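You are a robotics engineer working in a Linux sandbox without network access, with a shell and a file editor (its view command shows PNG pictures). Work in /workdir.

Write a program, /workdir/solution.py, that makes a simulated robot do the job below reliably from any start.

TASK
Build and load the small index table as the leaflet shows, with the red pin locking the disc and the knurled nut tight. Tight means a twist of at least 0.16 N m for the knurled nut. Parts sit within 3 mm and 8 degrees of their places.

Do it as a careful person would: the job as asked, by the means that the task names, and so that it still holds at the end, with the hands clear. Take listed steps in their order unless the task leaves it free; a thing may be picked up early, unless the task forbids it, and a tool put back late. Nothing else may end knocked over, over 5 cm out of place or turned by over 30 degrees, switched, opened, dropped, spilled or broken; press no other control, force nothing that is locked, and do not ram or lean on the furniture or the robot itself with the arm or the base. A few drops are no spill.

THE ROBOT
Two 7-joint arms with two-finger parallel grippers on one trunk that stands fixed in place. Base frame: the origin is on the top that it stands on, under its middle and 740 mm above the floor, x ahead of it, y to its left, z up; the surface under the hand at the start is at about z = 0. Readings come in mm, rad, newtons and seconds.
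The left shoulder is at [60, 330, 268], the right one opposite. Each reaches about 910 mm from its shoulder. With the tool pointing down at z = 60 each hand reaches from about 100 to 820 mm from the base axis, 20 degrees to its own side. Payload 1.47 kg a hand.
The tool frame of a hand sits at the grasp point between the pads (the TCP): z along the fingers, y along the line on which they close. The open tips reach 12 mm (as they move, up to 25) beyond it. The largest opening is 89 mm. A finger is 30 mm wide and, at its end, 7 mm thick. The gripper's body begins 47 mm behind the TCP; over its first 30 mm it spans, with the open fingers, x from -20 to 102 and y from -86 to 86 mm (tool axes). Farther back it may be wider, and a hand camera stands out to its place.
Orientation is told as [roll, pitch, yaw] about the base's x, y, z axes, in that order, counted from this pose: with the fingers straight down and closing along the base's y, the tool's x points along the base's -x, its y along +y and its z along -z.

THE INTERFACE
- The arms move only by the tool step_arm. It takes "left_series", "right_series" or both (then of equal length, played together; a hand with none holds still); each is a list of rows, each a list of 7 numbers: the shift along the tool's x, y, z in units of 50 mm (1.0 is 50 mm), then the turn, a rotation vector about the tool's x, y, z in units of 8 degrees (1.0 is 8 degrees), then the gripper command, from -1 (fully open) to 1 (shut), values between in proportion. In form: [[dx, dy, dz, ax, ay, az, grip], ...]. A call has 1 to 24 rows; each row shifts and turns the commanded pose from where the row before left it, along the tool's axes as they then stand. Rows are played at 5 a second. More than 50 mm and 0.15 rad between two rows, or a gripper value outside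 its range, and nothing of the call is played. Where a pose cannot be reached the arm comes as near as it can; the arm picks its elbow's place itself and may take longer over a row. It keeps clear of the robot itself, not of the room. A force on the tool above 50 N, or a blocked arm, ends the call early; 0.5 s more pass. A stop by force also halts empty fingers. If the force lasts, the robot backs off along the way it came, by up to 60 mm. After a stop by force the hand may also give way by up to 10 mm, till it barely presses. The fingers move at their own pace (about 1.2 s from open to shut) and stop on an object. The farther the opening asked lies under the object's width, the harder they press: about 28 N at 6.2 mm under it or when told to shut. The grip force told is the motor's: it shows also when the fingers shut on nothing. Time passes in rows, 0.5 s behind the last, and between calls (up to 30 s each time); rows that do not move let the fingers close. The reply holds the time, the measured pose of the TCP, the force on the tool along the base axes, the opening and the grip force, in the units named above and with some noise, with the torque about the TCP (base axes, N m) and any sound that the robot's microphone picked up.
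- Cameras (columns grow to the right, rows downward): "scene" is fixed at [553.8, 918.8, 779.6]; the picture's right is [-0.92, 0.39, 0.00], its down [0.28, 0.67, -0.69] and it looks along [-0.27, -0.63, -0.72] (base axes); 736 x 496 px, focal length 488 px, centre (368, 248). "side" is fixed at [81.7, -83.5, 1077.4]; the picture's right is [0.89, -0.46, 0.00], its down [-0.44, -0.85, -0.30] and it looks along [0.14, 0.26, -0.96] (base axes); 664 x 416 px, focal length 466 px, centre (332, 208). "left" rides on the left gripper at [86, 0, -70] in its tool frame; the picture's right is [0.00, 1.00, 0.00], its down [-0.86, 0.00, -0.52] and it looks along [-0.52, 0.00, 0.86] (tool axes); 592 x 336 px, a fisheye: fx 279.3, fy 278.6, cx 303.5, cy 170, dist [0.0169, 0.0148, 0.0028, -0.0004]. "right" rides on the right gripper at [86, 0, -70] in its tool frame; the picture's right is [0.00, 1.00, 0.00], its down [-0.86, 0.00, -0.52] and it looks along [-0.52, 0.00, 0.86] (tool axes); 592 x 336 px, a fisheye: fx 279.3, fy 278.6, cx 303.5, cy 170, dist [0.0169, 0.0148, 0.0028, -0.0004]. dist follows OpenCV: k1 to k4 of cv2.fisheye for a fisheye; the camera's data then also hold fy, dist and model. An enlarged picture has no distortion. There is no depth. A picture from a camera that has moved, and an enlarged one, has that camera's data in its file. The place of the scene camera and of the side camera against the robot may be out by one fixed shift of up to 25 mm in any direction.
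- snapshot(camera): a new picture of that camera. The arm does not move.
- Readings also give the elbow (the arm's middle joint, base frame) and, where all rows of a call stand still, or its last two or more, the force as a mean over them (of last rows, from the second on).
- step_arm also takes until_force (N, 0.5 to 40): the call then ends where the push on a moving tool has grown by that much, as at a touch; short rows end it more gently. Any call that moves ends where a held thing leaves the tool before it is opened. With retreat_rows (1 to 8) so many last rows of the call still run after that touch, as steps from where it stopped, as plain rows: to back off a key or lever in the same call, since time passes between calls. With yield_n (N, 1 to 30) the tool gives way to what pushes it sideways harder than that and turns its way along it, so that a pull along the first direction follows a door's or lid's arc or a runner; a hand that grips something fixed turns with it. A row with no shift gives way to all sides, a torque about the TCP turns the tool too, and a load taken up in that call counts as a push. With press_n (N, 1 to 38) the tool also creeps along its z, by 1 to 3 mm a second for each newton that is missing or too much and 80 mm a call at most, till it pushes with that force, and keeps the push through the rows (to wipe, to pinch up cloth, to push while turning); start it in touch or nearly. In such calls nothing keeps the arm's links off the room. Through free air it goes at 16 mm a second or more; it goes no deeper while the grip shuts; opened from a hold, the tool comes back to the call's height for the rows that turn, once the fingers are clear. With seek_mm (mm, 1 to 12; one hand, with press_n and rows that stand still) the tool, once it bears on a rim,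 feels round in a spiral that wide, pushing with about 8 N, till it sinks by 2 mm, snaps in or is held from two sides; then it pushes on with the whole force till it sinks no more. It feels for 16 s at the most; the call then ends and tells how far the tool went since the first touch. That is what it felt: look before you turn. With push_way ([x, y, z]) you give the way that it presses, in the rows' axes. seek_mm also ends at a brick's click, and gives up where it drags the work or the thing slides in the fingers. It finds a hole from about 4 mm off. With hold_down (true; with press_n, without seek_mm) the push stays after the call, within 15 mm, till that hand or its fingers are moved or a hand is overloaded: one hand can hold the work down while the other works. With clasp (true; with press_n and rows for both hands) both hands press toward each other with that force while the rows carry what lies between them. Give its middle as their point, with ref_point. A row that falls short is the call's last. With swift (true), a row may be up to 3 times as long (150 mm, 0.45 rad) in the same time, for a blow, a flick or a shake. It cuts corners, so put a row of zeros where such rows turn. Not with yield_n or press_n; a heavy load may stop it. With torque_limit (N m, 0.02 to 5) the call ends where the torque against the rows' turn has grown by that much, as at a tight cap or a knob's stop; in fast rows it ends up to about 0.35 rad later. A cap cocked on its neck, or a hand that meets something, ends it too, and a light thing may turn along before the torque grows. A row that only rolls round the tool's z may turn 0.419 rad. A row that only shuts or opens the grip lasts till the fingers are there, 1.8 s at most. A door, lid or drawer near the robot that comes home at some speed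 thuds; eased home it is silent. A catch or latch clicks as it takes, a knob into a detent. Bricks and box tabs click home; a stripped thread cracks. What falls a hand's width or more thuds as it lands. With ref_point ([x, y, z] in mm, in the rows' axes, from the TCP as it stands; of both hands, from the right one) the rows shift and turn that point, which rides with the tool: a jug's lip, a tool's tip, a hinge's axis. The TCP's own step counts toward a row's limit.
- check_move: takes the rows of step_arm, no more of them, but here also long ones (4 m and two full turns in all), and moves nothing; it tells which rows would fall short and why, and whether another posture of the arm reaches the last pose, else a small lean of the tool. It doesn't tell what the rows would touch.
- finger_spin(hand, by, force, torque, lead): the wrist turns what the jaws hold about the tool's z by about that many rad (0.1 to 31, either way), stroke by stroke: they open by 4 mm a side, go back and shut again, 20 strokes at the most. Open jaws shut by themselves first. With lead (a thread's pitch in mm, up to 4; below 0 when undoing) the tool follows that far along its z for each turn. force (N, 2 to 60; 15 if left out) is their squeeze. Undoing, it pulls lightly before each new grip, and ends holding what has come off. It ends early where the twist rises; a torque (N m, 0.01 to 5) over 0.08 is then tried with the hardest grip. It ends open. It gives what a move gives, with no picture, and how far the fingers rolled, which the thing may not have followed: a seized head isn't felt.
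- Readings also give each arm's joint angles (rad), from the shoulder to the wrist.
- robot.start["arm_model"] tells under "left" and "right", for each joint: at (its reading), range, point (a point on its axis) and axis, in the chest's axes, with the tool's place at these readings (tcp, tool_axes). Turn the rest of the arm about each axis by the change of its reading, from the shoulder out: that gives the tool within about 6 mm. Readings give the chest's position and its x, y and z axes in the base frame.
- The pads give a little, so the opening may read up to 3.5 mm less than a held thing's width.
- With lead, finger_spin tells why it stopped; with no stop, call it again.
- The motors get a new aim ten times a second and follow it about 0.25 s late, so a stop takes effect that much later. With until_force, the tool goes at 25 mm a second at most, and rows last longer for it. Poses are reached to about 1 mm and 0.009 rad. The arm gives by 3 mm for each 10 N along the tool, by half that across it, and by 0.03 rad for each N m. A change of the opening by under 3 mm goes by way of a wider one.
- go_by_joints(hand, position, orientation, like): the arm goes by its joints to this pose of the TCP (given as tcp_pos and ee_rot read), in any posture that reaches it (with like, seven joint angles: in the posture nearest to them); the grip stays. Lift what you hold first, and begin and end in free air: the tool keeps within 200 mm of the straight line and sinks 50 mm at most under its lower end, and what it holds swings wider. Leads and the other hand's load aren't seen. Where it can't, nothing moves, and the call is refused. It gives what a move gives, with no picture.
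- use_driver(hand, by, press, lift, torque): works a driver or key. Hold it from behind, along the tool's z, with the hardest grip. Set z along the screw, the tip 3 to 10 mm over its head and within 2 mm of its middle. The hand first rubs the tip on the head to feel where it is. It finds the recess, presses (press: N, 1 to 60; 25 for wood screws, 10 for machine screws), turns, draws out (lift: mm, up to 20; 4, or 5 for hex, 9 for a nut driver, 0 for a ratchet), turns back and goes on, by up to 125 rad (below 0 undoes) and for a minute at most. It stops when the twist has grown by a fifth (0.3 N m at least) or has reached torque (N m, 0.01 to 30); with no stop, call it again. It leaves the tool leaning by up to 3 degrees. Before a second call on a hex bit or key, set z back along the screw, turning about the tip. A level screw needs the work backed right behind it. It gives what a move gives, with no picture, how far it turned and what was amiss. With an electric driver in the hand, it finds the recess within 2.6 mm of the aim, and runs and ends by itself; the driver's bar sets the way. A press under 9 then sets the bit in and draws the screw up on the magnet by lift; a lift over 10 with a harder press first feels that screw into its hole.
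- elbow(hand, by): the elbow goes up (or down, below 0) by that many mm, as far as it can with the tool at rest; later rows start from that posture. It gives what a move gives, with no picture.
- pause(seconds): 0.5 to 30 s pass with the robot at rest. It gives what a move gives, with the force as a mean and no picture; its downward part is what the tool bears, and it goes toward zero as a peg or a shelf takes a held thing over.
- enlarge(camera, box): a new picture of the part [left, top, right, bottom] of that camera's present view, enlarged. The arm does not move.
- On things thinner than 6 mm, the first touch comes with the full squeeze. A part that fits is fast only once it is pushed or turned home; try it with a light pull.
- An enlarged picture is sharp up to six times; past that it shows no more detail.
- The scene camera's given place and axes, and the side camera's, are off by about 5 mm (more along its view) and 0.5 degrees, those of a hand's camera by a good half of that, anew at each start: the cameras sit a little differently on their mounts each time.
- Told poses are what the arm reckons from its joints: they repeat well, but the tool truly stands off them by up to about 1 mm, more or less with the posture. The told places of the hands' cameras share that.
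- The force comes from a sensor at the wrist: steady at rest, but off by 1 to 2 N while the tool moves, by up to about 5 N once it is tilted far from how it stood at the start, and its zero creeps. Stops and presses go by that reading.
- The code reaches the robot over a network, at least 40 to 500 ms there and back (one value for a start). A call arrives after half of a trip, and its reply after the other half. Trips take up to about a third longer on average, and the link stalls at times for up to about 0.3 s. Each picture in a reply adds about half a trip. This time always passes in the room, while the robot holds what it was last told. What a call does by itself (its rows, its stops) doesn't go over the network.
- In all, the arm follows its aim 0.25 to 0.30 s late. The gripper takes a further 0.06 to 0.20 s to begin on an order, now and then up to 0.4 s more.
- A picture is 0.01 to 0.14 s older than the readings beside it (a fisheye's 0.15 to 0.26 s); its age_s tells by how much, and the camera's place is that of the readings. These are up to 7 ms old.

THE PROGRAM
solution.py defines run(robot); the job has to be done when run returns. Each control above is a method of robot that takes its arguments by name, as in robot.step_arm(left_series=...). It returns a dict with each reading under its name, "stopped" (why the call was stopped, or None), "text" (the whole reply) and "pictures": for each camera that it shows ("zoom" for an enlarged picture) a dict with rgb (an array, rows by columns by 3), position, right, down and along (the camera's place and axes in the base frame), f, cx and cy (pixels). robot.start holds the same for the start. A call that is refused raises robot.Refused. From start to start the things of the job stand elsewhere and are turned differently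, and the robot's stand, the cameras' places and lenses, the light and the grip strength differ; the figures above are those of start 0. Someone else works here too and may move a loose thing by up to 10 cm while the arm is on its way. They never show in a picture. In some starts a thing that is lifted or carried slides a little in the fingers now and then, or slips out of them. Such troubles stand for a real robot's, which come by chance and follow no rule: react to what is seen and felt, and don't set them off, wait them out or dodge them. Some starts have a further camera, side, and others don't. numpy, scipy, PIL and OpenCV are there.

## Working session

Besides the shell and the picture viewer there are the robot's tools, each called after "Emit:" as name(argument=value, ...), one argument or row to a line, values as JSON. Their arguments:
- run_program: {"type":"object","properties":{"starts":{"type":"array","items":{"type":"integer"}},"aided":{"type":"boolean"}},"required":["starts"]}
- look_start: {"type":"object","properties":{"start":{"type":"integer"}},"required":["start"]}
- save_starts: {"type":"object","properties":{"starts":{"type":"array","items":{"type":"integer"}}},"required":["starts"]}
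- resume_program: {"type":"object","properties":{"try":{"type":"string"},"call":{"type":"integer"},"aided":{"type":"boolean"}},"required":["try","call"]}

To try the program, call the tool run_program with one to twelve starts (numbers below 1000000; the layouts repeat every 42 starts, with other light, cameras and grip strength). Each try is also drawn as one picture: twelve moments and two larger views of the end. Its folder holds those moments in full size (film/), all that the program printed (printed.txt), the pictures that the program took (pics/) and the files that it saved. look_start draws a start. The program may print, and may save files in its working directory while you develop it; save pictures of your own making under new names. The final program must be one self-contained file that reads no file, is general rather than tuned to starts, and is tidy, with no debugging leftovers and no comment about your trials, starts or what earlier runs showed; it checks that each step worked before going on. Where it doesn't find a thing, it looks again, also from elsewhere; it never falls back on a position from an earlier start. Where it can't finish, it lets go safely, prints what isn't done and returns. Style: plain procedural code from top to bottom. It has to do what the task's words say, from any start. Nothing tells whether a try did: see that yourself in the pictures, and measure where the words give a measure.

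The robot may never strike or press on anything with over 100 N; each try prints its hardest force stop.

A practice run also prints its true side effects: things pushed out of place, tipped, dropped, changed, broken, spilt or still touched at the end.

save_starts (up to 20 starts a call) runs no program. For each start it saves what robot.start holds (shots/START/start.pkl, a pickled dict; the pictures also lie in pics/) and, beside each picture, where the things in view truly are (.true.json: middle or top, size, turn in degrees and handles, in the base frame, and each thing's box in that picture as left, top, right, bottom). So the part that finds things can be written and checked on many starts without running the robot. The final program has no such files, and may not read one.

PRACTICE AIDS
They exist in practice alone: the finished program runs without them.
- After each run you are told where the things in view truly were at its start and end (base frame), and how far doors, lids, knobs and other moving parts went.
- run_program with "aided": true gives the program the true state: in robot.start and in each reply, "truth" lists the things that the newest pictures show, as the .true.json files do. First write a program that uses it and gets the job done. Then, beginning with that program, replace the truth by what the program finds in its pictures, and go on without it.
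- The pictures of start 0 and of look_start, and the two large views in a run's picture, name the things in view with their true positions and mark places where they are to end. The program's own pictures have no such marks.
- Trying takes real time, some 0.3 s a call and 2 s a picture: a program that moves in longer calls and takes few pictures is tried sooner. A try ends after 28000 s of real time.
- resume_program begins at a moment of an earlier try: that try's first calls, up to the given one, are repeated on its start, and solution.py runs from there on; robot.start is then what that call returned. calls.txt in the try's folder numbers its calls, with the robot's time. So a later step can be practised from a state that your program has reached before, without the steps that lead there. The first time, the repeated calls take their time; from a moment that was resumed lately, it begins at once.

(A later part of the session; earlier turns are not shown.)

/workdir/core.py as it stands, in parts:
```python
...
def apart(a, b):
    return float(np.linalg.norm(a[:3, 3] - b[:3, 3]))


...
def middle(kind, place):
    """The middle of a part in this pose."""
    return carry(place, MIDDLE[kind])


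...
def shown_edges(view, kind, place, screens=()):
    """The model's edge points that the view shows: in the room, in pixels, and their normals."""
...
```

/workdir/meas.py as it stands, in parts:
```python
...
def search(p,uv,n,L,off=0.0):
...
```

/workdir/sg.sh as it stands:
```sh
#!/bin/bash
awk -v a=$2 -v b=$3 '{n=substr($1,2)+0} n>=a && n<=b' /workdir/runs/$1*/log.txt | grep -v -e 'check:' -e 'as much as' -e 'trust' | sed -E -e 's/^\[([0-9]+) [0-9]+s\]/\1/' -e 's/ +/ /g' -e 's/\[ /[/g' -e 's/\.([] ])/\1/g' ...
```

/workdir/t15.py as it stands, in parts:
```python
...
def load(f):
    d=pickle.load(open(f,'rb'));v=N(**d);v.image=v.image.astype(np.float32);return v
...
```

```bash
cd /workdir && cat src/p3_see.py; cat devrun.py
```

```text
# ------------------------------------------------------------------ seeing

def outline(shapes, eye):
    """Points on the edges of a model that may show from the eye, and the edges' directions."""
    points, ways = [s.points for s in shapes], [s.ways for s in shapes]
    for s in [s for s in shapes if s.flanks is not None]:
        toward, radius = eye[:2] - s.middle, s.half[0]
        for side in (-1, 1):
            t = np.arctan2(toward[1], toward[0]) + side * np.arccos(radius / max(radius, np.hypot(*toward)))
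            points.append(s.flanks[:, None] * [0, 0, 1] + [*(s.middle + radius * np.array([np.cos(t), np.sin(t)])), 0])
            ways.append(0 * points[-1] + [0, 0, 1])
    return np.vstack(points), np.vstack(ways)


def blocked(shapes, points, eye, inset=0.4):
    """Which sight lines from the points to the eye pass through the solids."""
    ray = eye - points
    ray = np.where(abs(ray) < 1e-9, 1e-9, ray)
    hit = np.zeros(len(points), bool)
    for s in [s for s in shapes if s.solid]:
        a, b = (s.bottom + inset - points[:, 2]) / ray[:, 2], (s.top - inset - points[:, 2]) / ray[:, 2]
        enter, leave = np.maximum(np.minimum(a, b), 0), np.minimum(np.maximum(a, b), 1)
        offset, half = points[:, :2] - s.middle, s.half - inset
        if s.round:
            square, mixed = (ray[:, :2] ** 2).sum(1), (offset * ray[:, :2]).sum(1)
            root = np.sqrt(np.maximum(mixed ** 2 - square * ((offset ** 2).sum(1) - half[0] ** 2), 0))
            a, b = (-mixed - root) / square, (-mixed + root) / square
        else:
            u, v = (-half - offset) / ray[:, :2], (half - offset) / ray[:, :2]
            a, b = np.minimum(u, v).max(1), np.maximum(u, v).min(1)
        hit |= np.minimum(leave, b) > np.maximum(enter, a)
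    return hit


def project(view, points):
    """The pixels at which the view shows the points."""
    local = carry(inverse(view.camera), points)
    return local[:, :2] / np.maximum(local[:, 2:], 1) * view.focal + view.centre


def unproject(view, pixels, height=0.0):
    """The points at this height that the pixels show."""
    rays = np.column_stack([(pixels - view.centre) / view.focal, np.ones(len(pixels))]) @ view.camera[:3, :3].T
    return view.camera[:3, 3] + rays * ((height - view.camera[2, 3]) / np.minimum(rays[:, 2:], -1e-3))


def sample(image, pixels):
    """The image's values at the pixels, which come in an array of any shape."""
    flat = np.clip(np.round(pixels).astype(int), 0, [image.shape[1] - 1, image.shape[0] - 1])
    return image[flat[..., 1], flat[..., 0]]


def in_frame(view, pixels, border=4):
    return (pixels > border).all(-1) & (pixels < np.array(view.image.shape[1::-1]) - 1 - border).all(-1)


def shown_edges(view, kind, place, screens=()):
    """The model's edge points that the view shows: in the room, in pixels, and their normals."""
    eye = view.camera[:3, 3]
    local_eye = carry(inverse(place), eye)
    points, ways = outline(SHAPES[kind], local_eye)
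    free = ~blocked(SHAPES[kind], points, local_eye)
    points, ways = carry(place, points[free]), ways[free] @ place[:3, :3].T
    free = np.ones(len(points), bool)
    for shapes, frame in screens:
        free &= ~blocked(shapes, carry(inverse(frame), points), carry(inverse(frame), eye), -0.3)
    points, ways = points[free], ways[free]
    pixels = project(view, points)
    along = project(view, points + 0.1 * ways) - pixels
    along /= np.maximum(np.linalg.norm(along, axis=1, keepdims=True), 1e-9)
    return points, pixels, np.column_stack([-along[:, 1], along[:, 0]])


def match_edges(view, kind, place, screens, span):
    """For each edge point in view: its place, how far off the picture has it, the way to there, its contrast."""
    points, pixels, normals = shown_edges(view, kind, place, screens)
    keep = in_frame(view, pixels)
    points, pixels, normals = points[keep], pixels[keep], normals[keep]
    if len(points) < 12:
        return np.zeros((0, 3)), np.zeros(0), np.zeros((0, 3)), np.zeros(0)
    scale = carry(inverse(view.camera), points)[:, 2] / view.focal
    span = max(2.0, span / np.median(scale))
    steps = np.arange(-int(span) - 3, int(span) + 4)
    profile = 0
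    for aside in (-1.5, 0, 1.5):
        line = pixels[:, None] + normals[:, None] * steps[:, None] + aside * (normals[:, ::-1] * [-1, 1])[:, None]
        line = line.astype(np.float32)
        profile = profile + cv2.remap(view.image, line[..., 0], line[..., 1], cv2.INTER_LINEAR,
                                      borderMode=cv2.BORDER_REPLICATE) / 3
    slope = np.linalg.norm(profile[:, 2:] - profile[:, :-2], axis=2) / 2
    before, here, after, steps = slope[:, :-2], slope[:, 1:-1], slope[:, 2:], steps[2:-2]
    merit = np.sqrt(here) * ((here >= before) & (here > after)) * np.exp(-(steps / span) ** 2)
    best = np.arange(len(points)), merit.argmax(1)
    peak = 0.5 * (before[best] - after[best]) / np.minimum(before[best] - 2 * here[best] + after[best], -1e-6)
    offsets = (steps[best[1]] + np.clip(peak, -1, 1)) * scale
    ways = np.column_stack([normals, -(normals * (pixels - view.centre)).sum(1) / view.focal])
    return points, offsets, ways @ view.camera[:3, :3].T, here[best] * (merit[best] > 0)


def twist_rows(points, ways, frame):
    """How a small shift and turn in the frame move the points along the ways."""
    points, ways = carry(inverse(frame), points), ways @ frame[:3, :3]
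    return np.hstack([ways, np.radians(np.cross(points, ways))])


def robust_step(rows, offsets, spread, drift, span):
    """The least-squares step, heeding outliers little, with the unknowns held within their spreads."""
    pull, step = 0.3 / np.asarray(spread, float) ** 2, np.zeros(rows.shape[1])
    for _ in range(6):
        weight = 1 / (1 + ((rows @ step - offsets) / (0.35 * span)) ** 2)
        step = np.linalg.solve(rows.T @ (rows * weight[:, None]) + np.diag(pull),
                               rows.T @ (weight * offsets) - pull * drift)
    return step


def twisted(frame, step):
    """The shift and turn of a step, made in the frame, as a change of poses in the room."""
    return frame @ pose(step[:3], turn(*step[3:])) @ inverse(frame)


def fit(view, kind, place, spread, screens=(), spans=(2.5, 1.8, 1.2, 0.8, 0.6, 0.5), frame=None, also=()):
    """Moves the model onto the picture's edges; gives its pose and the share of its edges found.

    spread tells how far it may shift along and turn about the frame's axes (the room's, if none).
    Further pictures of the same thing come in also, each with its screens."""
    frame, looks = pose(place[:3, 3]) if frame is None else frame, [(view, screens), *also]
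    drift = np.zeros(6)
    for span in spans:
        matches = [match_edges(v, kind, place, s, span) for v, s in looks]
        points, offsets, ways, contrast = map(np.concatenate, zip(*matches))
        good = contrast > 1.5
        if good.sum() < 10:
            return place, 0.0
        step = robust_step(twist_rows(points[good], ways[good], frame), offsets[good], spread, drift, span)
        place, drift = twisted(frame, step) @ place, drift + step
    return place, float(np.mean([support(v, kind, place, s) for v, s in looks]))


def support(view, kind, place, screens=()):
    """The share of the model's edges that the picture bears out."""
    points, offsets, _, contrast = match_edges(view, kind, place, screens, 0.6)
    if not len(points):
        return 0.0
    tolerance = max(0.7, 1.1 * apart(view.camera, place) / view.focal)
    return float(np.mean((abs(offsets) < tolerance) * np.clip((contrast - 0.7) / 2.0, 0, 1)))

"""dev wrapper: logs, overlays and state snapshots round core.py"""
import sys,pickle,time,os,glob,traceback,builtins
sys.path.insert(0,'/workdir')
import core as C, numpy as np, cv2
np.set_printoptions(precision=2,suppress=True,linewidth=200)
S=dict(n=0,pic=0,t=0,t0=time.time(),step='prep')
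def log(*a):
    with open('log.txt','a') as f: builtins.print(f"[{S['n']} {S['t']:.0f}s]",*a,file=f)
class Proxy:
    def __init__(s,r): s.r=r;s.start=r.start;s.Refused=r.Refused
    def __getattr__(s,name):
        f=getattr(s.r,name)
        def g(**k):
            S['n']+=1
            try: r=f(**k)
            except s.Refused as e: log('REFUSED',name,str(e)[:200]);raise
            S['t']=r.get('time_s',S['t']) or S['t']
            if name=='check_move':
                if 'every row' not in r['text']: log('  check:',r['text'][:110].replace('\n',' '))
            elif name=='finger_spin' or 'seek_mm' in k or 'press_n' in k: log(' ',name,str(r['stopped']).split('):')[-1].split(';')[0],'|',' '.join(l.split('tool went')[-1] for l in r['text'].split('\n') if not l.startswith(('left_','right_','chest','time_s','stopped','left joints','right joints')))[:200],r[k.get('hand','left' if 'left_series' in k else 'right')+'_tcp_pos'])
            elif r.get('stopped') or 'heard' in r['text'].lower() or 'sound' in r['text'].lower():
                h='left' if 'left_series' in k else 'right';log('  stop:',str(r['stopped']).split(';')[0].replace('the force on the tool changed by as much as was asked','as much as')[:90],np.array(r[h+'_force']),'w',r[h+'_width'],' '.join(l for l in r['text'].split('\n') if 'ound' in l or 'heard' in l)[:100])
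            return r
        return g
def overlay(v,kind,P,screens,text,colour=(255,0,255),keep=True):
    if not hasattr(v,'ov'): v.ov=np.clip(v.image,0,255).astype(np.uint8);S['pic']+=1;v.name=f"v{S['pic']:03d}";v.nt=0;cv2.putText(v.ov,f"{v.name} {S['step']}",(4,585),0,.6,(255,255,255),1,cv2.LINE_AA)
    for p in C.shown_edges(v,kind,P,screens)[1]: cv2.circle(v.ov,tuple(int(round(x*16)) for x in np.clip(p,-1e4,1e4)),18,colour,-1,cv2.LINE_AA,4)
    v.nt+=1;cv2.putText(v.ov,text,(4,22*v.nt),0,.7,(255,255,0),2,cv2.LINE_AA);cv2.imwrite(v.name+'.jpg',v.ov[...,::-1])
    if keep: pickle.dump({k:(x.round().astype(np.uint8) if k=='image' else x) for k,x in vars(v).items() if k!='ov'}|dict(kind=kind,place=P,screens=screens,things=[(t.kind,t.place,t.seat is not None) for t in S['job'].things]),open(f'{v.name}_{v.nt}.pkl','wb'))
    return v.name
def wrap(name,after):
    f=getattr(C,name)
    def g(*a,**k):
        r=f(*a,**k);after(r,*a,**k);return r
    setattr(C,name,g)
def diff(A,B,kind,F=np.eye(3)):
    return F.T@(C.middle(kind,A)-C.middle(kind,B)),C.Rotation.from_matrix(F.T@A[:3,:3]@B[:3,:3].T@F).as_rotvec(degrees=True)
def caller(n=2): return sys._getframe(n+1).f_code.co_name
def where(kind,P): return f"{C.middle(kind,P).round(1)} lean {C.lean(P):.0f}"
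def install():
    C.print=lambda *a:(log('PRINT',*a))
    def bf(r,v,kind,places,spread,screens,frame,enough):
        if caller()=='measure_held': return
        log(' ',caller(),overlay(v,kind,r[0],screens,f'{kind} {r[1]:.2f}'),kind,f'{r[1]:.2f}',*diff(r[0],places[0],kind))
    wrap('best_fit',bf)
    def aw(r,v,kind,guesses,screens,*a):
        if caller()=='detect_fallen': return
        if caller()=='pose_in_views':
            S['su']=not S.get('su')
            if S['su']: return
            for v2,s2 in a[1]: overlay(v2,kind,r[0][0],s2,'also')
        log(' ',caller(),overlay(v,kind,r[0][0],screens,f'{kind} {r[0][1]:.2f} lean {C.lean(r[0][0]):.0f}'),kind,f'{r[0][1]:.2f}',where(kind,r[0][0]))
    wrap('any_way_up',aw)
    def df(r,v,kind,others,strangers):
        name=overlay(v,kind,C.level(0,0,-9000),(),f'wide {kind}')
        for g in r: overlay(v,kind,g[0],(),where(kind,g[0]),keep=False)
        log('  wide',name,[where(kind,g[0]) for g in r])
    wrap('detect_fallen',df)
    wrap('trust',lambda r,v,k,P,s,*a:log(f'   trust {s:.2f} > {r:.2f}') if caller() in('sightings','size_up','<listcomp>') and (r<s-0.01 or caller()=='size_up') else None)
    mh=C.measure_held
    def held(job,v,plan):
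        H=plan.held;s=mh(job,v,plan);k=plan.thing.kind
        log('  held',overlay(v,k,v.tool@plan.held,[C.finger_screen(v.tool,plan.width)],f'held {s:.2f}'),f'{s:.2f}',*diff(plan.held,H,k),'w',job.reply[plan.hand+'_width']);return s
    C.measure_held=held
    mg=C.measure_grip
    def grp(job,plan):
        H=plan.held;mg(job,plan);log('  grip',*diff(plan.held,H,plan.thing.kind),'w',job.reply[plan.hand+'_width'])
    C.measure_grip=grp
    def cp(p,job,t,step):
        log(' plan',t.kind,C.middle(t.kind,t.place).round(),f'lean {C.lean(t.place):.0f}'*bool(t.fallen),'NONE' if p is None else f"{p.hand} relay={p.relay} w={p.width} pick {C.polar(p.hand,p.pick.tool)[[0,1,3,5]].round()} c={p.pick.cost:.1f} drop {C.polar(p.hand,p.drop.tool)[[0,1,3,5]].round()} c={p.drop.cost:.1f} price={p.price:.1f} held={p.held[[0,2],3].round(1)}"+(f' to {where(t.kind,p.target)}' if p.relay else ''))
        if p is None: snapshot(job,f'noplan{S["n"]}',t)
    wrap('choose_plan',cp)
    wrap('sink',lambda r,job,h,tool,extra=0,**k:log(f'  sink to {extra} left {r:.1f} xy',(C.told_pose(job.reply,h)-tool)[:2,3],'F',np.array(job.reply[h+'_force'])))
    wrap('move',lambda r,job,h,poses,*a,**k:None if r or k else log('  MOVE SHORT',h,C.polar(h,poses[-1]).round(),C.polar(h,job.aim[h]).round(),np.array(job.reply[h+'_joint angles']),job.reply['stopped']))
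    wrap('calibrate',lambda r,job,h:log('cal',h,(job.mount[h]-C.MOUNT)[:3,3],C.Rotation.from_matrix(C.MOUNT[:3,:3].T@job.mount[h][:3,:3]).as_rotvec(degrees=True)))
    def ts(r,job,views):
        log('stock',' '.join(f'{t.kind}({t.place[0,3]:.0f},{t.place[1,3]:.0f})' for t in job.things if t.seat is None),'MISSING',[k for k,c in C.COUNT.items() if sum(t.kind==k for t in job.things)<c])
        pickle.dump([C.SimpleNamespace(**{**vars(v),'image':v.image.round().astype(np.uint8)}) for v in views],open(f"survey{S['n']}.pkl",'wb'))
    wrap('take_stock',ts)
    def det(r,v,kinds):
        if caller() in('sightings','find_base_again'):
            log('  wide',overlay(v,'bush',C.level(0,0,-900),(),str(kinds)),[(round(s,2),k,P[:3,3].round()) for s,k,P in C.best_guesses(r)])
    wrap('detect',det)
    for n in('take','insert','is_seated','look_again','size_up'): wrap(n,lambda r,*a,n=n,**k:None if r else log(' FAIL',n))
    at=C.attempt
    def attempt(job,st):
        k=[s.name for s in C.STEPS].index(st.name);S['step']=st.name;S['tries']=S.get('tries',0)+1
        log(f'== {k} {st.name}');snapshot(job,f'state{k}_{S["n"]}')
        if k>=S['upto']: raise RuntimeError('upto')
        return at(job,st)
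    C.attempt=attempt
def snapshot(job,name,extra=None):
    pickle.dump((C.SimpleNamespace(**{a:b for a,b in vars(job).items() if a not in('robot','heights')}),extra,S['n']),open(name+'.pkl','wb'))
def inject(kinds,rng,over=0.6):
    """practice of the recovery only: lets the part go somewhere on its way"""
    tr=C.travel;left=list(kinds)
    def travel(job,hand,goal,load=None):
        if job.held and job.held.kind in left and load is not None and caller(1)=='look_at' and not job.held.fallen:
            left.remove(job.held.kind)
            P=C.sweep(hand,job.aim[hand],goal);b=job.fitted['base'].place[:2,3]
            d=np.array([np.linalg.norm(p[:2,3]-b) for p in P]);near=np.nonzero(d<115)[0]
            k=rng.choice(near) if len(near) and rng.random()<over else rng.integers(len(P))
            floor=max(p[2,3]+C.headroom(job,hand,p,job.opening[hand],load) for p in P[max(0,k-1):k+2])
            tr(job,hand,C.shifted(P[k],z=max(0,floor-P[k][2,3])),load)
            w=job.opening[hand];C.set_fingers(job,hand,min(88,w+9));job.opening[hand],job.grip[hand]=w,1.0;C.stand(job,hand,3)
            log('INJECTED drop',job.held.kind,job.aim[hand][:3,3].round(),'base',b.round());return False
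        return tr(job,hand,goal,load)
    C.travel=travel
def main(robot,resume=None,upto=99,drops=None):
    install();robot=Proxy(robot);S['upto']=upto
    rng=np.random.default_rng(int(abs(robot.start['left_tcp_pos'][0]*1000+robot.start['right_tcp_pos'][1]*10)))
    if drops: inject(drops(rng) if callable(drops) else drops,rng)
    try:
        if resume:
            job,_,S['n']=pickle.load(open(resume,'rb'));job.robot=robot;C.map_room(job);S['job']=job
        else: job=S['job']=C.new_job(robot);C.prepare(job)
        C.build(job);C.clear_hands(job)
    except Exception: log(traceback.format_exc());print(traceback.format_exc()[-100:])
    done=len(C.STEPS)-len(C.steps_left(job))
    print('done',done,'tries',S.get('tries'),'real',round(time.time()-S['t0']));log('END done',done)
```

```bash
cd /workdir && W=130 ./sg.sh 032_start226 890 1330 | grep  -e 'plan' -e 'pose_in' -e 'grip' -e 'heard' -e 'PRINT' -e 'measure_seat' | cut -c1-100 | head -70
```

```text
903 pose_in_views v151 piece 0.96 [225.2 33.2 58.1] lean 173
908 plan piece [225 33 58] lean 173 left relay=True w=19.4 pick [326 -59 139 45] c=25.4 drop [414 -2
932 pose_in_views v155 piece 0.97 [225.8 33.7 57.4] lean 172
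934 plan piece [226 34 57] lean 172 right relay=True w=19.4 pick [392 65 194 58] c=44.2 drop [624 54
952 pose_in_views v159 piece 0.95 [224.7 33.7 56.6] lean 177
954 plan piece [225 34 57] lean 177 right relay=True w=25.4 pick [384 68 135 32] c=22.0 drop [586 52
975 pose_in_views v163 piece 0.95 [226 31.9 56.8] lean 176
980 plan piece [226 32 57] lean 176 left relay=True w=19.4 pick [334 -60 324 -22] c=21.0 drop [375 -
997 pose_in_views v167 piece 0.97 [226.6 32.2 58.3] lean 167
999 plan piece [227 32 58] lean 167 right relay=True w=25.4 pick [409 63 128 -12] c=20.0 drop [310 2
1020 pose_in_views v171 piece 0.94 [226.7 33 59.2] lean 167
1025 plan piece [227 33 59] lean 167 left relay=True w=25.4 pick [348 -58 246 -12] c=20.0 drop [415 
1042 pose_in_views v175 piece 0.94 [227 33.6 59.6] lean 162
1047 plan piece [227 34 60] lean 162 left relay=True w=25.4 pick [347 -58 247 -12] c=20.0 drop [392 
1069 pose_in_views v179 piece 0.96 [226.4 32.1 57.5] lean 170
1071 plan piece [226 32 58] lean 170 right relay=True w=19.4 pick [384 63 230 32] c=23.0 drop [586 5
1089 pose_in_views v183 piece 0.97 [226.5 33.2 57.3] lean 171
1091 plan piece [226 33 57] lean 171 right relay=True w=19.4 pick [404 66 15 32] c=26.3 drop [309 25
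1104 stop: None [0.7 1 0.4] w 88.8 heard: thud, thud
1112 pose_in_views v187 piece 0.00 [226.8 34.9 51.3] lean 171
1133 pose_in_views v198 piece 0.66 [287.2 -54.7 25.9] lean 151
1142 pose_in_views v201 piece 0.58 [210.9 107.8 24.5] lean 162
1159 pose_in_views v209 piece 0.80 [267.2 -9.9 67.1] lean 11
1161 plan piece [267 -10 67] lean 11 right relay=True w=12 pick [379 58 126 -12] c=1.5 drop [625 54 
1178 pose_in_views v213 piece 0.75 [268.6 -13 68.5] lean 25
1194 pose_in_views v221 piece 0.92 [283.3 -8.8 60.7] lean 156
1207 pose_in_views v224 piece 0.57 [339.8 37.5 69.3] lean 113
1216 pose_in_views v227 piece 0.43 [259 85.6 76.7] lean 173
1225 pose_in_views v230 piece 0.97 [336 48.7 69.8] lean 5
1227 plan piece [336 49 70] lean 0 left relay=False w=12 pick [394 -46 231 0] c=4.0 drop [338 -60 66
1235 grip [0.3 -0.36 -6.13] [-0.01 0.7 -0.68] w 12.0
1240 measure_seat v233 nest 0.30 [4.53 -6.05 0.01] [-0 -0 0]
1261 pose_in_views v238 piece 0.94 [337 47 71.8] lean 2
1281 pose_in_views v246 piece 0.98 [285.5 -14.9 72 ] lean 0
1283 plan piece [285 -15 72] lean 0 right relay=False w=12 pick [387 54 220 0] c=4.0 drop [402 65 30
1290 grip [1.6 0.61 1.37] [-0 14.74 0.2 ] w 12.0
1294 measure_seat v249 nest 0.43 [-1.51 -2.01 0.04] [0 0 -0.35]
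1322 pose_in_views v254 piece 0.98 [284.7 -15.8 71.8] lean 2
1325 plan piece [285 -16 72] lean 0 right relay=False w=12 pick [380 54 221 0] c=4.0 drop [399 66 11
```

```bash
cd /workdir && cat ed.py && cat > t16.py <<'EOF'
# trust with/without screens in known_share, for all size_up views
import glob,re,sys,numpy as np,core as C
from t15 import load
from types import SimpleNamespace as N
def ks(view,kind,place,others,screens):
    points, pixels, normals = C.shown_edges(view, kind, place,screens)
    if not len(points): return 1
    known, scale = np.zeros(len(points), bool), C.apart(view.camera, place) / view.focal
    for other in [t for t in others if C.apart(t.place, place) < C.RADIUS[t.kind] + 100]:
        _, theirs, across = C.shown_edges(view, other.kind, other.place)
        gap = (pixels[:, None] - theirs) * scale
        close = (abs((gap * across).sum(2)) < 2) & (np.linalg.norm(gap, axis=2) < 5)
        known |= (close & (abs(normals @ across.T) > 0.9)).any(1)
    return known.mean()
for d in sys.argv[1:]:
  for l in open(f'runs/{d}/log.txt'):
    m=re.search(r'(pose_in_views|sightings) (v\d+) (\w+) ([\d.]+) (.*)',l)
    if not m or float(m[4])<0.8: continue
    try: v=load(f'runs/{d}/{m[2]}_1.pkl')
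    except Exception as e: continue
    if C.middle(v.kind,v.place)[2]<40: continue
    O=[N(kind=k,place=p) for k,p,f in v.things if f]
    print(d[-3:],m[1][:4],m[2],m[3],m[4],m[5],f'{ks(v,v.kind,v.place,O,()):.2f} {ks(v,v.kind,v.place,O,v.screens):.2f}')
EOF
python3 t16.py 032_start226 | head -36
```

```text
def sub(f,*pairs):
    f='/workdir/'+f;s=open(f).read()
    for a,b in zip(pairs[::2],pairs[1::2]):
        assert s.count(a)==1,(s.count(a),a)
        s=s.replace(a,b)
    open(f,'w').write(s)
def func(f,name,text):
    import re
    f='/workdir/'+f;s=open(f).read();m=re.search(r'^def '+name+r'\(.*?(?=^\S|\Z)',s,re.S|re.M)
    a=m.start();n=re.search(r'\n\n\n(?=\S)|\Z',s[a:]);b=a+n.start()
    open(f,'w').write(s[:a]+text.strip('\n')+(s[b:] or '\n'))
226 sigh v062 nut 1.00 [204.   19.3  60.6] lean 177 0.01 0.01
226 pose v067 nut 0.95 [204.5  16.3  62.8] lean 177 0.06 0.02
226 pose v085 nut 0.89 [281.   42.4  87.3] lean 1 0.38 0.38
226 sigh v114 piece 1.00 [285.1 -15.4  67.5] lean 165 0.63 0.63
226 sigh v115 piece 0.89 [335.1  38.9  84.6] lean 19 0.17 0.17
226 sigh v117 piece 0.82 [336.   30.8  74.6] lean 160 0.28 0.28
226 pose v120 piece 0.97 [284.7 -14.9  56.8] lean 178 0.61 0.75
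226 pose v124 piece 0.97 [285.7 -15.1  56.8] lean 176 0.73 0.75
226 pose v128 piece 0.96 [287.8 -15.4  56.1] lean 176 0.66 0.93
226 sigh v141 piece 0.99 [224.6  33.4  68.6] lean 167 0.27 0.27
226 sigh v142 piece 0.98 [336.1  45.3  72.6] lean 2 0.90 1.00
226 sigh v144 piece 0.92 [299.2 -10.9  73.2] lean 176 0.49 0.49
226 pose v147 piece 0.97 [225.5  34.3  57.6] lean 170 0.35 0.33
226 pose v151 piece 0.96 [225.2  33.2  58.1] lean 173 0.31 0.15
226 pose v155 piece 0.97 [225.8  33.7  57.4] lean 172 0.29 0.16
226 pose v159 piece 0.95 [224.7  33.7  56.6] lean 177 0.36 0.16
226 pose v163 piece 0.95 [226.   31.9  56.8] lean 176 0.38 0.25
226 pose v167 piece 0.97 [226.6  32.2  58.3] lean 167 0.30 0.22
226 pose v171 piece 0.94 [226.7  33.   59.2] lean 167 0.33 0.21
226 pose v175 piece 0.94 [227.   33.6  59.6] lean 162 0.26 0.17
226 pose v179 piece 0.96 [226.4  32.1  57.5] lean 170 0.32 0.16
226 pose v183 piece 0.97 [226.5  33.2  57.3] lean 171 0.32 0.19
226 sigh v191 piece 0.81 [276.5 107.9  76.4] lean 104 0.74 0.79
226 sigh v192 piece 0.99 [285.6 -14.5  71.9] lean 5 0.89 0.89
226 sigh v203 piece 0.93 [268.1 -11.   71.6] lean 171 0.27 0.27
226 sigh v204 piece 0.86 [268.5 -20.4  72.7] lean 113 0.28 0.27
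226 sigh v205 piece 0.98 [275.3  95.3  75.4] lean 2 0.89 0.88
226 sigh v206 piece 0.86 [316.9  46.4  67.1] lean 73 0.18 0.08
226 pose v209 piece 0.80 [267.2  -9.9  67.1] lean 11 0.54 0.51
226 sigh v215 piece 0.98 [335.6  46.2  72.1] lean 2 0.73 0.80
226 sigh v216 piece 0.96 [281.3 -11.   74.7] lean 177 0.59 0.59
226 sigh v217 piece 0.88 [338.2  29.5  78.2] lean 162 0.53 0.53
226 sigh v218 piece 0.85 [262.   80.7  75.4] lean 171 0.41 0.41
226 pose v221 piece 0.92 [283.3  -8.8  60.7] lean 156 0.83 0.89
226 pose v230 piece 0.97 [336.   48.7  69.8] lean 5 0.52 0.68
226 pose v238 piece 0.94 [337.   47.   71.8] lean 2 0.96 0.99
```

```bash
cd /workdir && W=130 ./sg.sh 032_start212 639 900 | grep  -e 'plan' -e 'pose_in' -e 'grip' -e 'heard' -e 'PRINT' -e 'measure_seat' -e INJ -e FAIL | cut -c1-120 | head -30; echo; W=130 ./sg.sh 032_start216 484 900 | grep  -e 'plan' -e 'pose_in' -e 'grip' -e 'heard' -e 'PRINT' -e 'measure_seat' -e INJ -e FAIL | cut -c1-120 | head -30
```

```text
639 INJECTED drop piece [273 -111 186] base [306 -46]
639 PRINT The piece slipped out of the fingers.
641 FAIL insert
657 pose_in_views v119 piece 0.77 [361.3 -27.9 69.9] lean 28
657 FAIL size_up
700 pose_in_views v147 piece 0.76 [257.1 -33.9 57.8] lean 83
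700 FAIL size_up
716 pose_in_views v155 piece 0.93 [307.7 -80.4 56.4] lean 174
716 FAIL size_up
725 pose_in_views v158 piece 0.98 [252.6 -24.9 57.6] lean 167
725 FAIL size_up
769 pose_in_views v184 piece 0.69 [340.2 -403.4 10.7] lean 84
769 FAIL size_up
785 pose_in_views v192 piece 0.53 [416.8 -491.5 18.8] lean 162
785 FAIL size_up
795 pose_in_views v195 piece 0.68 [313.5 -138 35.2] lean 24
795 FAIL size_up
812 pose_in_views v203 piece 0.69 [310.1 -135.8 24.7] lean 154
812 FAIL size_up
853 pose_in_views v227 piece 0.92 [78.6 -185 9.1] lean 115
855 plan piece [79 -185 9] lean 115 right relay=True w=19.4 pick [148 83 41 22] c=2.2 drop [396 77 103 -2] c=0.0 price=4
862 grip [-1.37 1.48 -0.18] [-0.06 1.28 0.96] w 18.7
877 pose_in_views v232 piece 0.66 [143.3 55.9 12.4] lean 134
877 FAIL size_up
893 pose_in_views v240 piece 0.84 [139.1 56.4 10.1] lean 114
895 plan piece [139 56 10] lean 114 right relay=True w=19.4 pick [396 78 104 0] c=0.3 drop [405 76 134 -24] c=0.8 price=

484 FAIL take
497 pose_in_views v085 pin 0.99 [439.6 -49.5 11.3] lean 89
502 plan pin [440 -49 11] left relay=False w=22 pick [515 -42 128 45] c=0.0 drop [323 -56 101 -45] c=1.4 price=7.0 held=
510 grip [-0.15 -0.22 0.02] [0 0 -0.3] w 21.6
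513 stop: None [0.4 -1.1 -0.4] w 30.8 heard: thud
514 INJECTED drop pin [355 7 180] base [304 105]
514 PRINT The pin slipped out of the fingers.
516 FAIL insert
559 pose_in_views v103 pin 0.65 [516.2 164.3 27.2] lean 133
559 FAIL size_up
576 pose_in_views v112 pin 0.98 [522.9 142.7 11.8] lean 90
577 plan pin [523 143 11] NONE
598 pose_in_views v121 pin 0.96 [522.9 142.8 11.7] lean 90
599 plan pin [523 143 11] NONE
658 FAIL look_again
709 pose_in_views v171 pin 0.99 [522.8 142.8 12 ] lean 90
710 plan pin [523 143 11] NONE
731 pose_in_views v180 pin 0.98 [522.9 142.8 12.2] lean 90
732 plan pin [523 143 11] NONE
745 pose_in_views v185 pin 0.68 [510.8 158.8 4.9] lean 76
745 FAIL size_up
801 FAIL look_again
```

```bash
cd /workdir && W=170 ./sg.sh 032_start212 853 1100 | grep  -e 'plan' -e 'pose_in' -e 'grip' -e 'heard' -e 'PRINT' -e 'measure_seat' -e INJ -e FAIL -e held | cut -c1-170 | head -24; cat ov2.py; python3 ov2.py 3 400 032_start216:112 121 110 032_start212:227 240 232
```

```text
853 pose_in_views v227 piece 0.92 [78.6 -185 9.1] lean 115
855 plan piece [79 -185 9] lean 115 right relay=True w=19.4 pick [148 83 41 22] c=2.2 drop [396 77 103 -2] c=0.0 price=4.3 held=[4.7 23 ] to [145 55 12.6] lean 91
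862 held v229 0.86 [-0.25 0.37 0.08] [-0.07 1.28 0.2 ] w 18.7
862 grip [-1.37 1.48 -0.18] [-0.06 1.28 0.96] w 18.7
877 pose_in_views v232 piece 0.66 [143.3 55.9 12.4] lean 134
877 FAIL size_up
893 pose_in_views v240 piece 0.84 [139.1 56.4 10.1] lean 114
895 plan piece [139 56 10] lean 114 right relay=True w=19.4 pick [396 78 104 0] c=0.3 drop [405 76 134 -24] c=0.8 price=2.2 held=[3.7 21 ] to [145 55 12.7] lean 90
903 held v242 0.91 [-0.01 0.03 -0.04] [0 0 -0.01] w 19.0
903 grip [-0.77 1.25 0.52] [0 0 -0] w 19.0
918 pose_in_views v245 piece 0.62 [142.5 53.6 8.4] lean 136
918 FAIL size_up
934 pose_in_views v253 piece 0.81 [139.7 52.3 10.6] lean 113
936 plan piece [140 52 11] lean 113 right relay=True w=19.4 pick [395 78 133 0] c=0.2 drop [405 76 134 -24] c=0.8 price=2.5 held=[3.7 20.9] to [145 55 12.8] lean 89
943 held v255 0.89 [-0.01 0.02 -0.03] [-0 0 0.01] w 19.0
943 grip [-0.71 0.17 -1.33] [-0 0 0.27] w 19.0
958 pose_in_views v258 piece 0.64 [141.9 53 8.6] lean 136
958 FAIL size_up
974 pose_in_views v266 piece 0.82 [139.5 50.5 8.3] lean 114
976 plan piece [139 51 8] lean 114 right relay=True w=19.4 pick [393 78 134 0] c=0.1 drop [405 76 134 -24] c=0.8 price=2.2 held=[3.7 20.9] to [145 55 12.7] lean 90
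983 held v268 0.93 [-1.16 0.85 -0.67] [0 -8.14 0.23] w 19.0
983 grip [-1.01 1.15 -1.44] [-0.01 -8.14 0.5 ] w 19.0
1002 pose_in_views v271 piece 0.82 [141.6 55.7 9.9] lean 115
1007 plan piece [142 56 10] lean 115 left relay=True w=19.4 pick [285 -72 283 0] c=0.0 drop [285 -69 279 -26] c=0.0 price=1.8 held=[3.6 21 ] to [145 55 12.8] lean 89
import sys,cv2,numpy as np,glob
# ov2.py cols size run:n run:n ...
c=int(sys.argv[1]);s=int(sys.argv[2]);I=[]
for a in sys.argv[3:]:
    if ':' in a: r,a=a.split(':');d=glob.glob('/workdir/runs/'+r+'*')[0]
    I.append(cv2.resize(cv2.imread(f'{d}/v{int(a):03d}.jpg'),(s,s),interpolation=cv2.INTER_AREA))
while len(I)%c:I.append(I[0]*0)
cv2.imwrite('/workdir/pics/ov.png',np.vstack([np.hstack(I[i:i+c]) for i in range(0,len(I),c)]))
```

View /workdir/pics/ov.png

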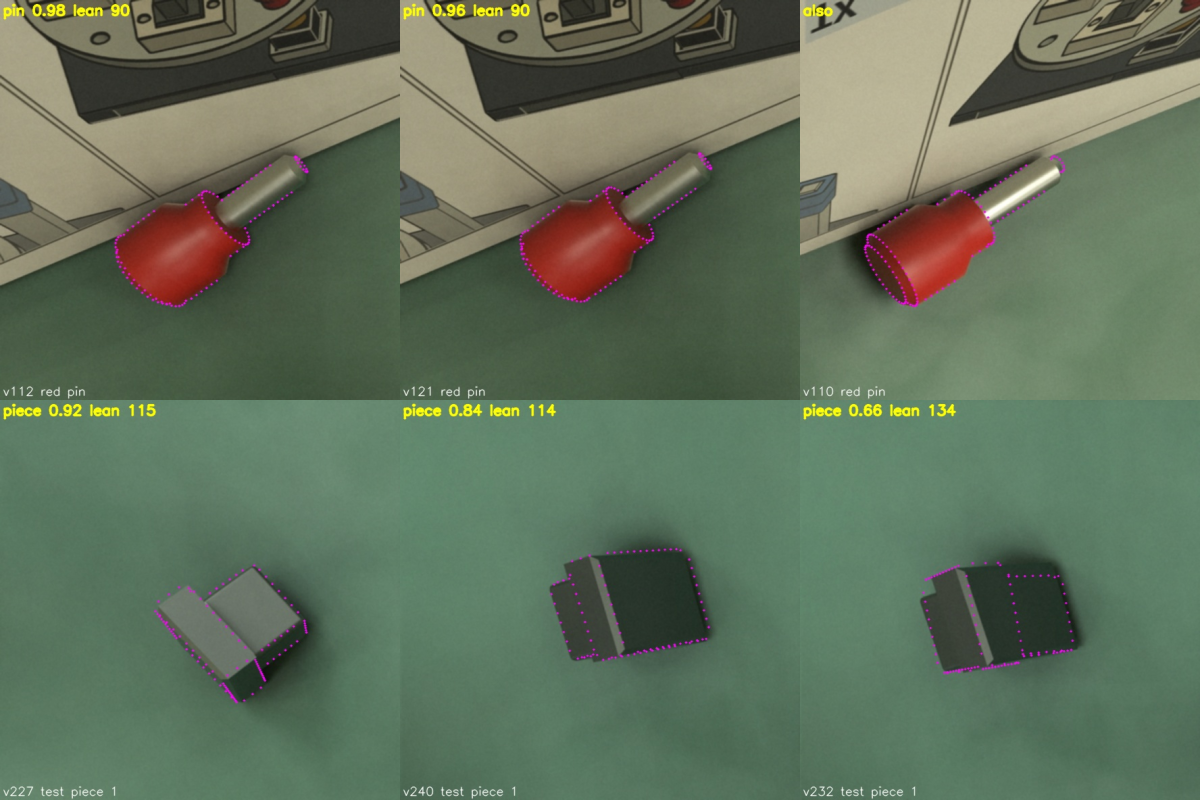

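```bash
cd /workdir && for s in 218:779 222:1203 219:955 225:851; do echo "## $s"; W=130 ./sg.sh 032_start${s%:*} ${s#*:} 3000 | grep  -e 'plan' -e 'pose_in' -e 'grip' -e 'PRINT' -e INJ -e 'FAIL take' -e is_seated| cut -c1-110 | head -12; done
```

```text
## 218:779
779 INJECTED drop sensor [266 -1 163] base [306 8]
779 PRINT The sensor slipped out of the fingers.
801 pose_in_views v130 sensor 0.75 [277.7 35.2 75.4] lean 162
810 pose_in_views v133 sensor 0.90 [279.9 21.7 62.4] lean 94
810 plan sensor [280 22 62] lean 94 NONE
826 pose_in_views v141 sensor 0.94 [280.4 21.7 61.7] lean 92
826 plan sensor [280 22 62] lean 92 NONE
851 pose_in_views v149 sensor 0.84 [281.5 -5 56 ] lean 110
879 pose_in_views v165 sensor 0.74 [278.7 5.7 77.2] lean 166
941 pose_in_views v197 sensor 0.67 [278.5 43.2 71.1] lean 170
958 pose_in_views v205 sensor 0.65 [284.2 46.9 85.3] lean 28
984 pose_in_views v217 sensor 0.67 [280.2 38.6 79.5] lean 140
## 222:1203
1203 INJECTED drop sensor [346 146 145] base [254 203]
1203 PRINT The sensor slipped out of the fingers.
1223 pose_in_views v164 sensor 0.70 [307.2 144.7 15.5] lean 26
1234 pose_in_views v167 sensor 0.91 [292.2 141.1 20.7] lean 89
1236 plan sensor [292 141 21] lean 89 left relay=True w=48.5 pick [319 -41 332 76] c=5.3 drop [397 -34 64 0] c
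1245 FAIL take
1257 pose_in_views v171 sensor 0.95 [292.1 141.1 20.7] lean 89
1262 plan sensor [292 141 21] lean 89 right relay=True w=48.5 pick [511 62 230 68] c=20.0 drop [558 52 68 0] c
1272 FAIL take
1287 pose_in_views v175 sensor 0.94 [292.9 140 24.1] lean 94
1289 plan sensor [293 140 24] lean 94 left relay=True w=48.5 pick [320 -41 332 76] c=8.3 drop [399 -33 63 0] c
1299 FAIL take
## 219:955
956 grip [-0.25 0.09 -1.27] [-0 -0 0.2] w 24.0
960 INJECTED drop arm [327 -182 179] base [321 -91]
960 PRINT The arm slipped out of the fingers.
964 is_seated v167 arm 0.47 [0.06 0.32 -0.34] [-0.1 -0.04 0.72]
964 FAIL is_seated
980 pose_in_views v175 arm 0.80 [314.3 -156.3 52.9] lean 101
980 plan arm [314 -156 53] lean 101 NONE
996 pose_in_views v183 arm 0.61 [299.8 -158.7 44.4] lean 82
1006 pose_in_views v186 arm 0.84 [313.3 -156.3 52.8] lean 101
1006 plan arm [313 -156 53] lean 101 NONE
1021 pose_in_views v191 arm 0.87 [313.3 -155.9 51.2] lean 101
1021 plan arm [313 -156 51] lean 101 NONE
## 225:851
851 INJECTED drop arm [323 -183 177] base [250 -111]
851 PRINT The arm slipped out of the fingers.
869 pose_in_views v140 arm 0.67 [304.1 -161 19.7] lean 92
879 pose_in_views v143 arm 0.75 [302.4 -155.2 23.4] lean 98
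890 pose_in_views v146 arm 0.72 [302.6 -146.1 28.5] lean 102
899 pose_in_views v149 arm 0.61 [316.5 -153.7 56.8] lean 92
915 pose_in_views v157 arm 0.46 [330.3 -143.8 48.4] lean 82
924 pose_in_views v160 arm 0.65 [294.3 -142.4 33.3] lean 85
933 pose_in_views v163 arm 0.69 [302.6 -160.4 21.6] lean 92
943 pose_in_views v166 arm 0.80 [309.5 -151.7 18.2] lean 90
961 pose_in_views v174 arm 0.74 [303.5 -156.8 22.9] lean 91
972 pose_in_views v177 arm 0.72 [304.1 -139.7 23.2] lean 74
```

```bash
cd /workdir && python3 ov2.py 4 330 032_start218:133 141 032_start222:167 171 032_start219:186 190 032_start225:166 142
```

```text
(no output)
```

View /workdir/pics/ov.png

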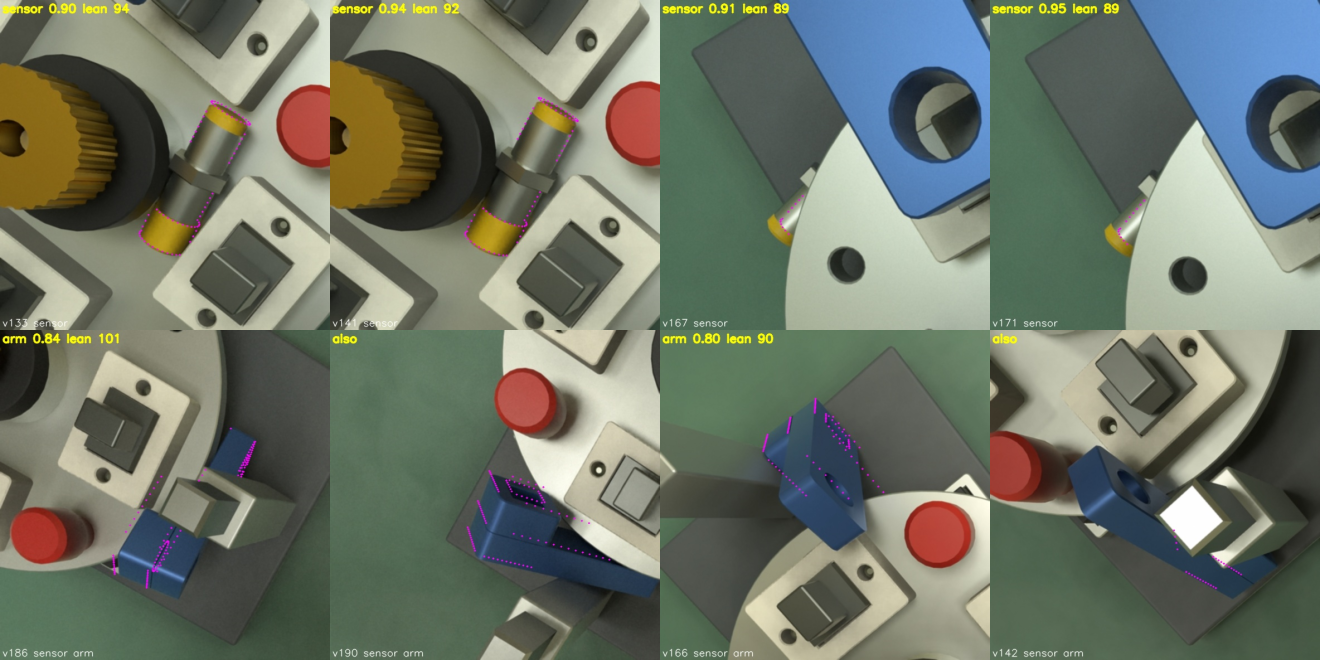

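```bash
cd /workdir && cat > t17.py <<'EOF'
import glob,re,numpy as np
for f in sorted(glob.glob('runs/0[0-3]*/log.txt')):
    L=open(f).read().split('\n')
    if any('INJ' in l for l in L): continue
    base=None;org=None
    for i,l in enumerate(L):
        m=re.search(r'base\((-?\d+),(-?\d+)\)',l)
        if m: base=np.array(m.groups(),float)
        m=re.search(r' plan (\w+) \[([^\]]*)\]',l)
        if m: org=np.array(m[2].split(),float)
        if 'slipped' in l and base is not None:
            for l2 in L[i:]:
                m=re.search(r' plan (\w+) \[([^\]]*)\]( lean \d+)?',l2)
                if 'Fitted' in l2: print(f[5:-8],l.split('The ')[1].split()[0],'fell into seat');break
                if m:
                    p=np.array(m[2].split(),float);print(f[5:-8],m[1],'from base',int(np.linalg.norm(p[:2]-base)),'from origin',int(np.linalg.norm(p[:2]-org[:2])),'z',p[2],m[3] or '');break
EOF
python3 t17.py
```

```text
Traceback (most recent call last):
  File "/workdir/t17.py", line 16, in <module>
    p=np.array(m[2].split(),float);print(f[5:-8],m[1],'from base',int(np.linalg.norm(p[:2]-base)),'from origin',int(np.linalg.norm(p[:2]-org[:2])),'z',p[2],m[3] or '');break
                                                                                                                                                       ~^^^
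IndexError: index 2 is out of bounds for axis 0 with size 2
```

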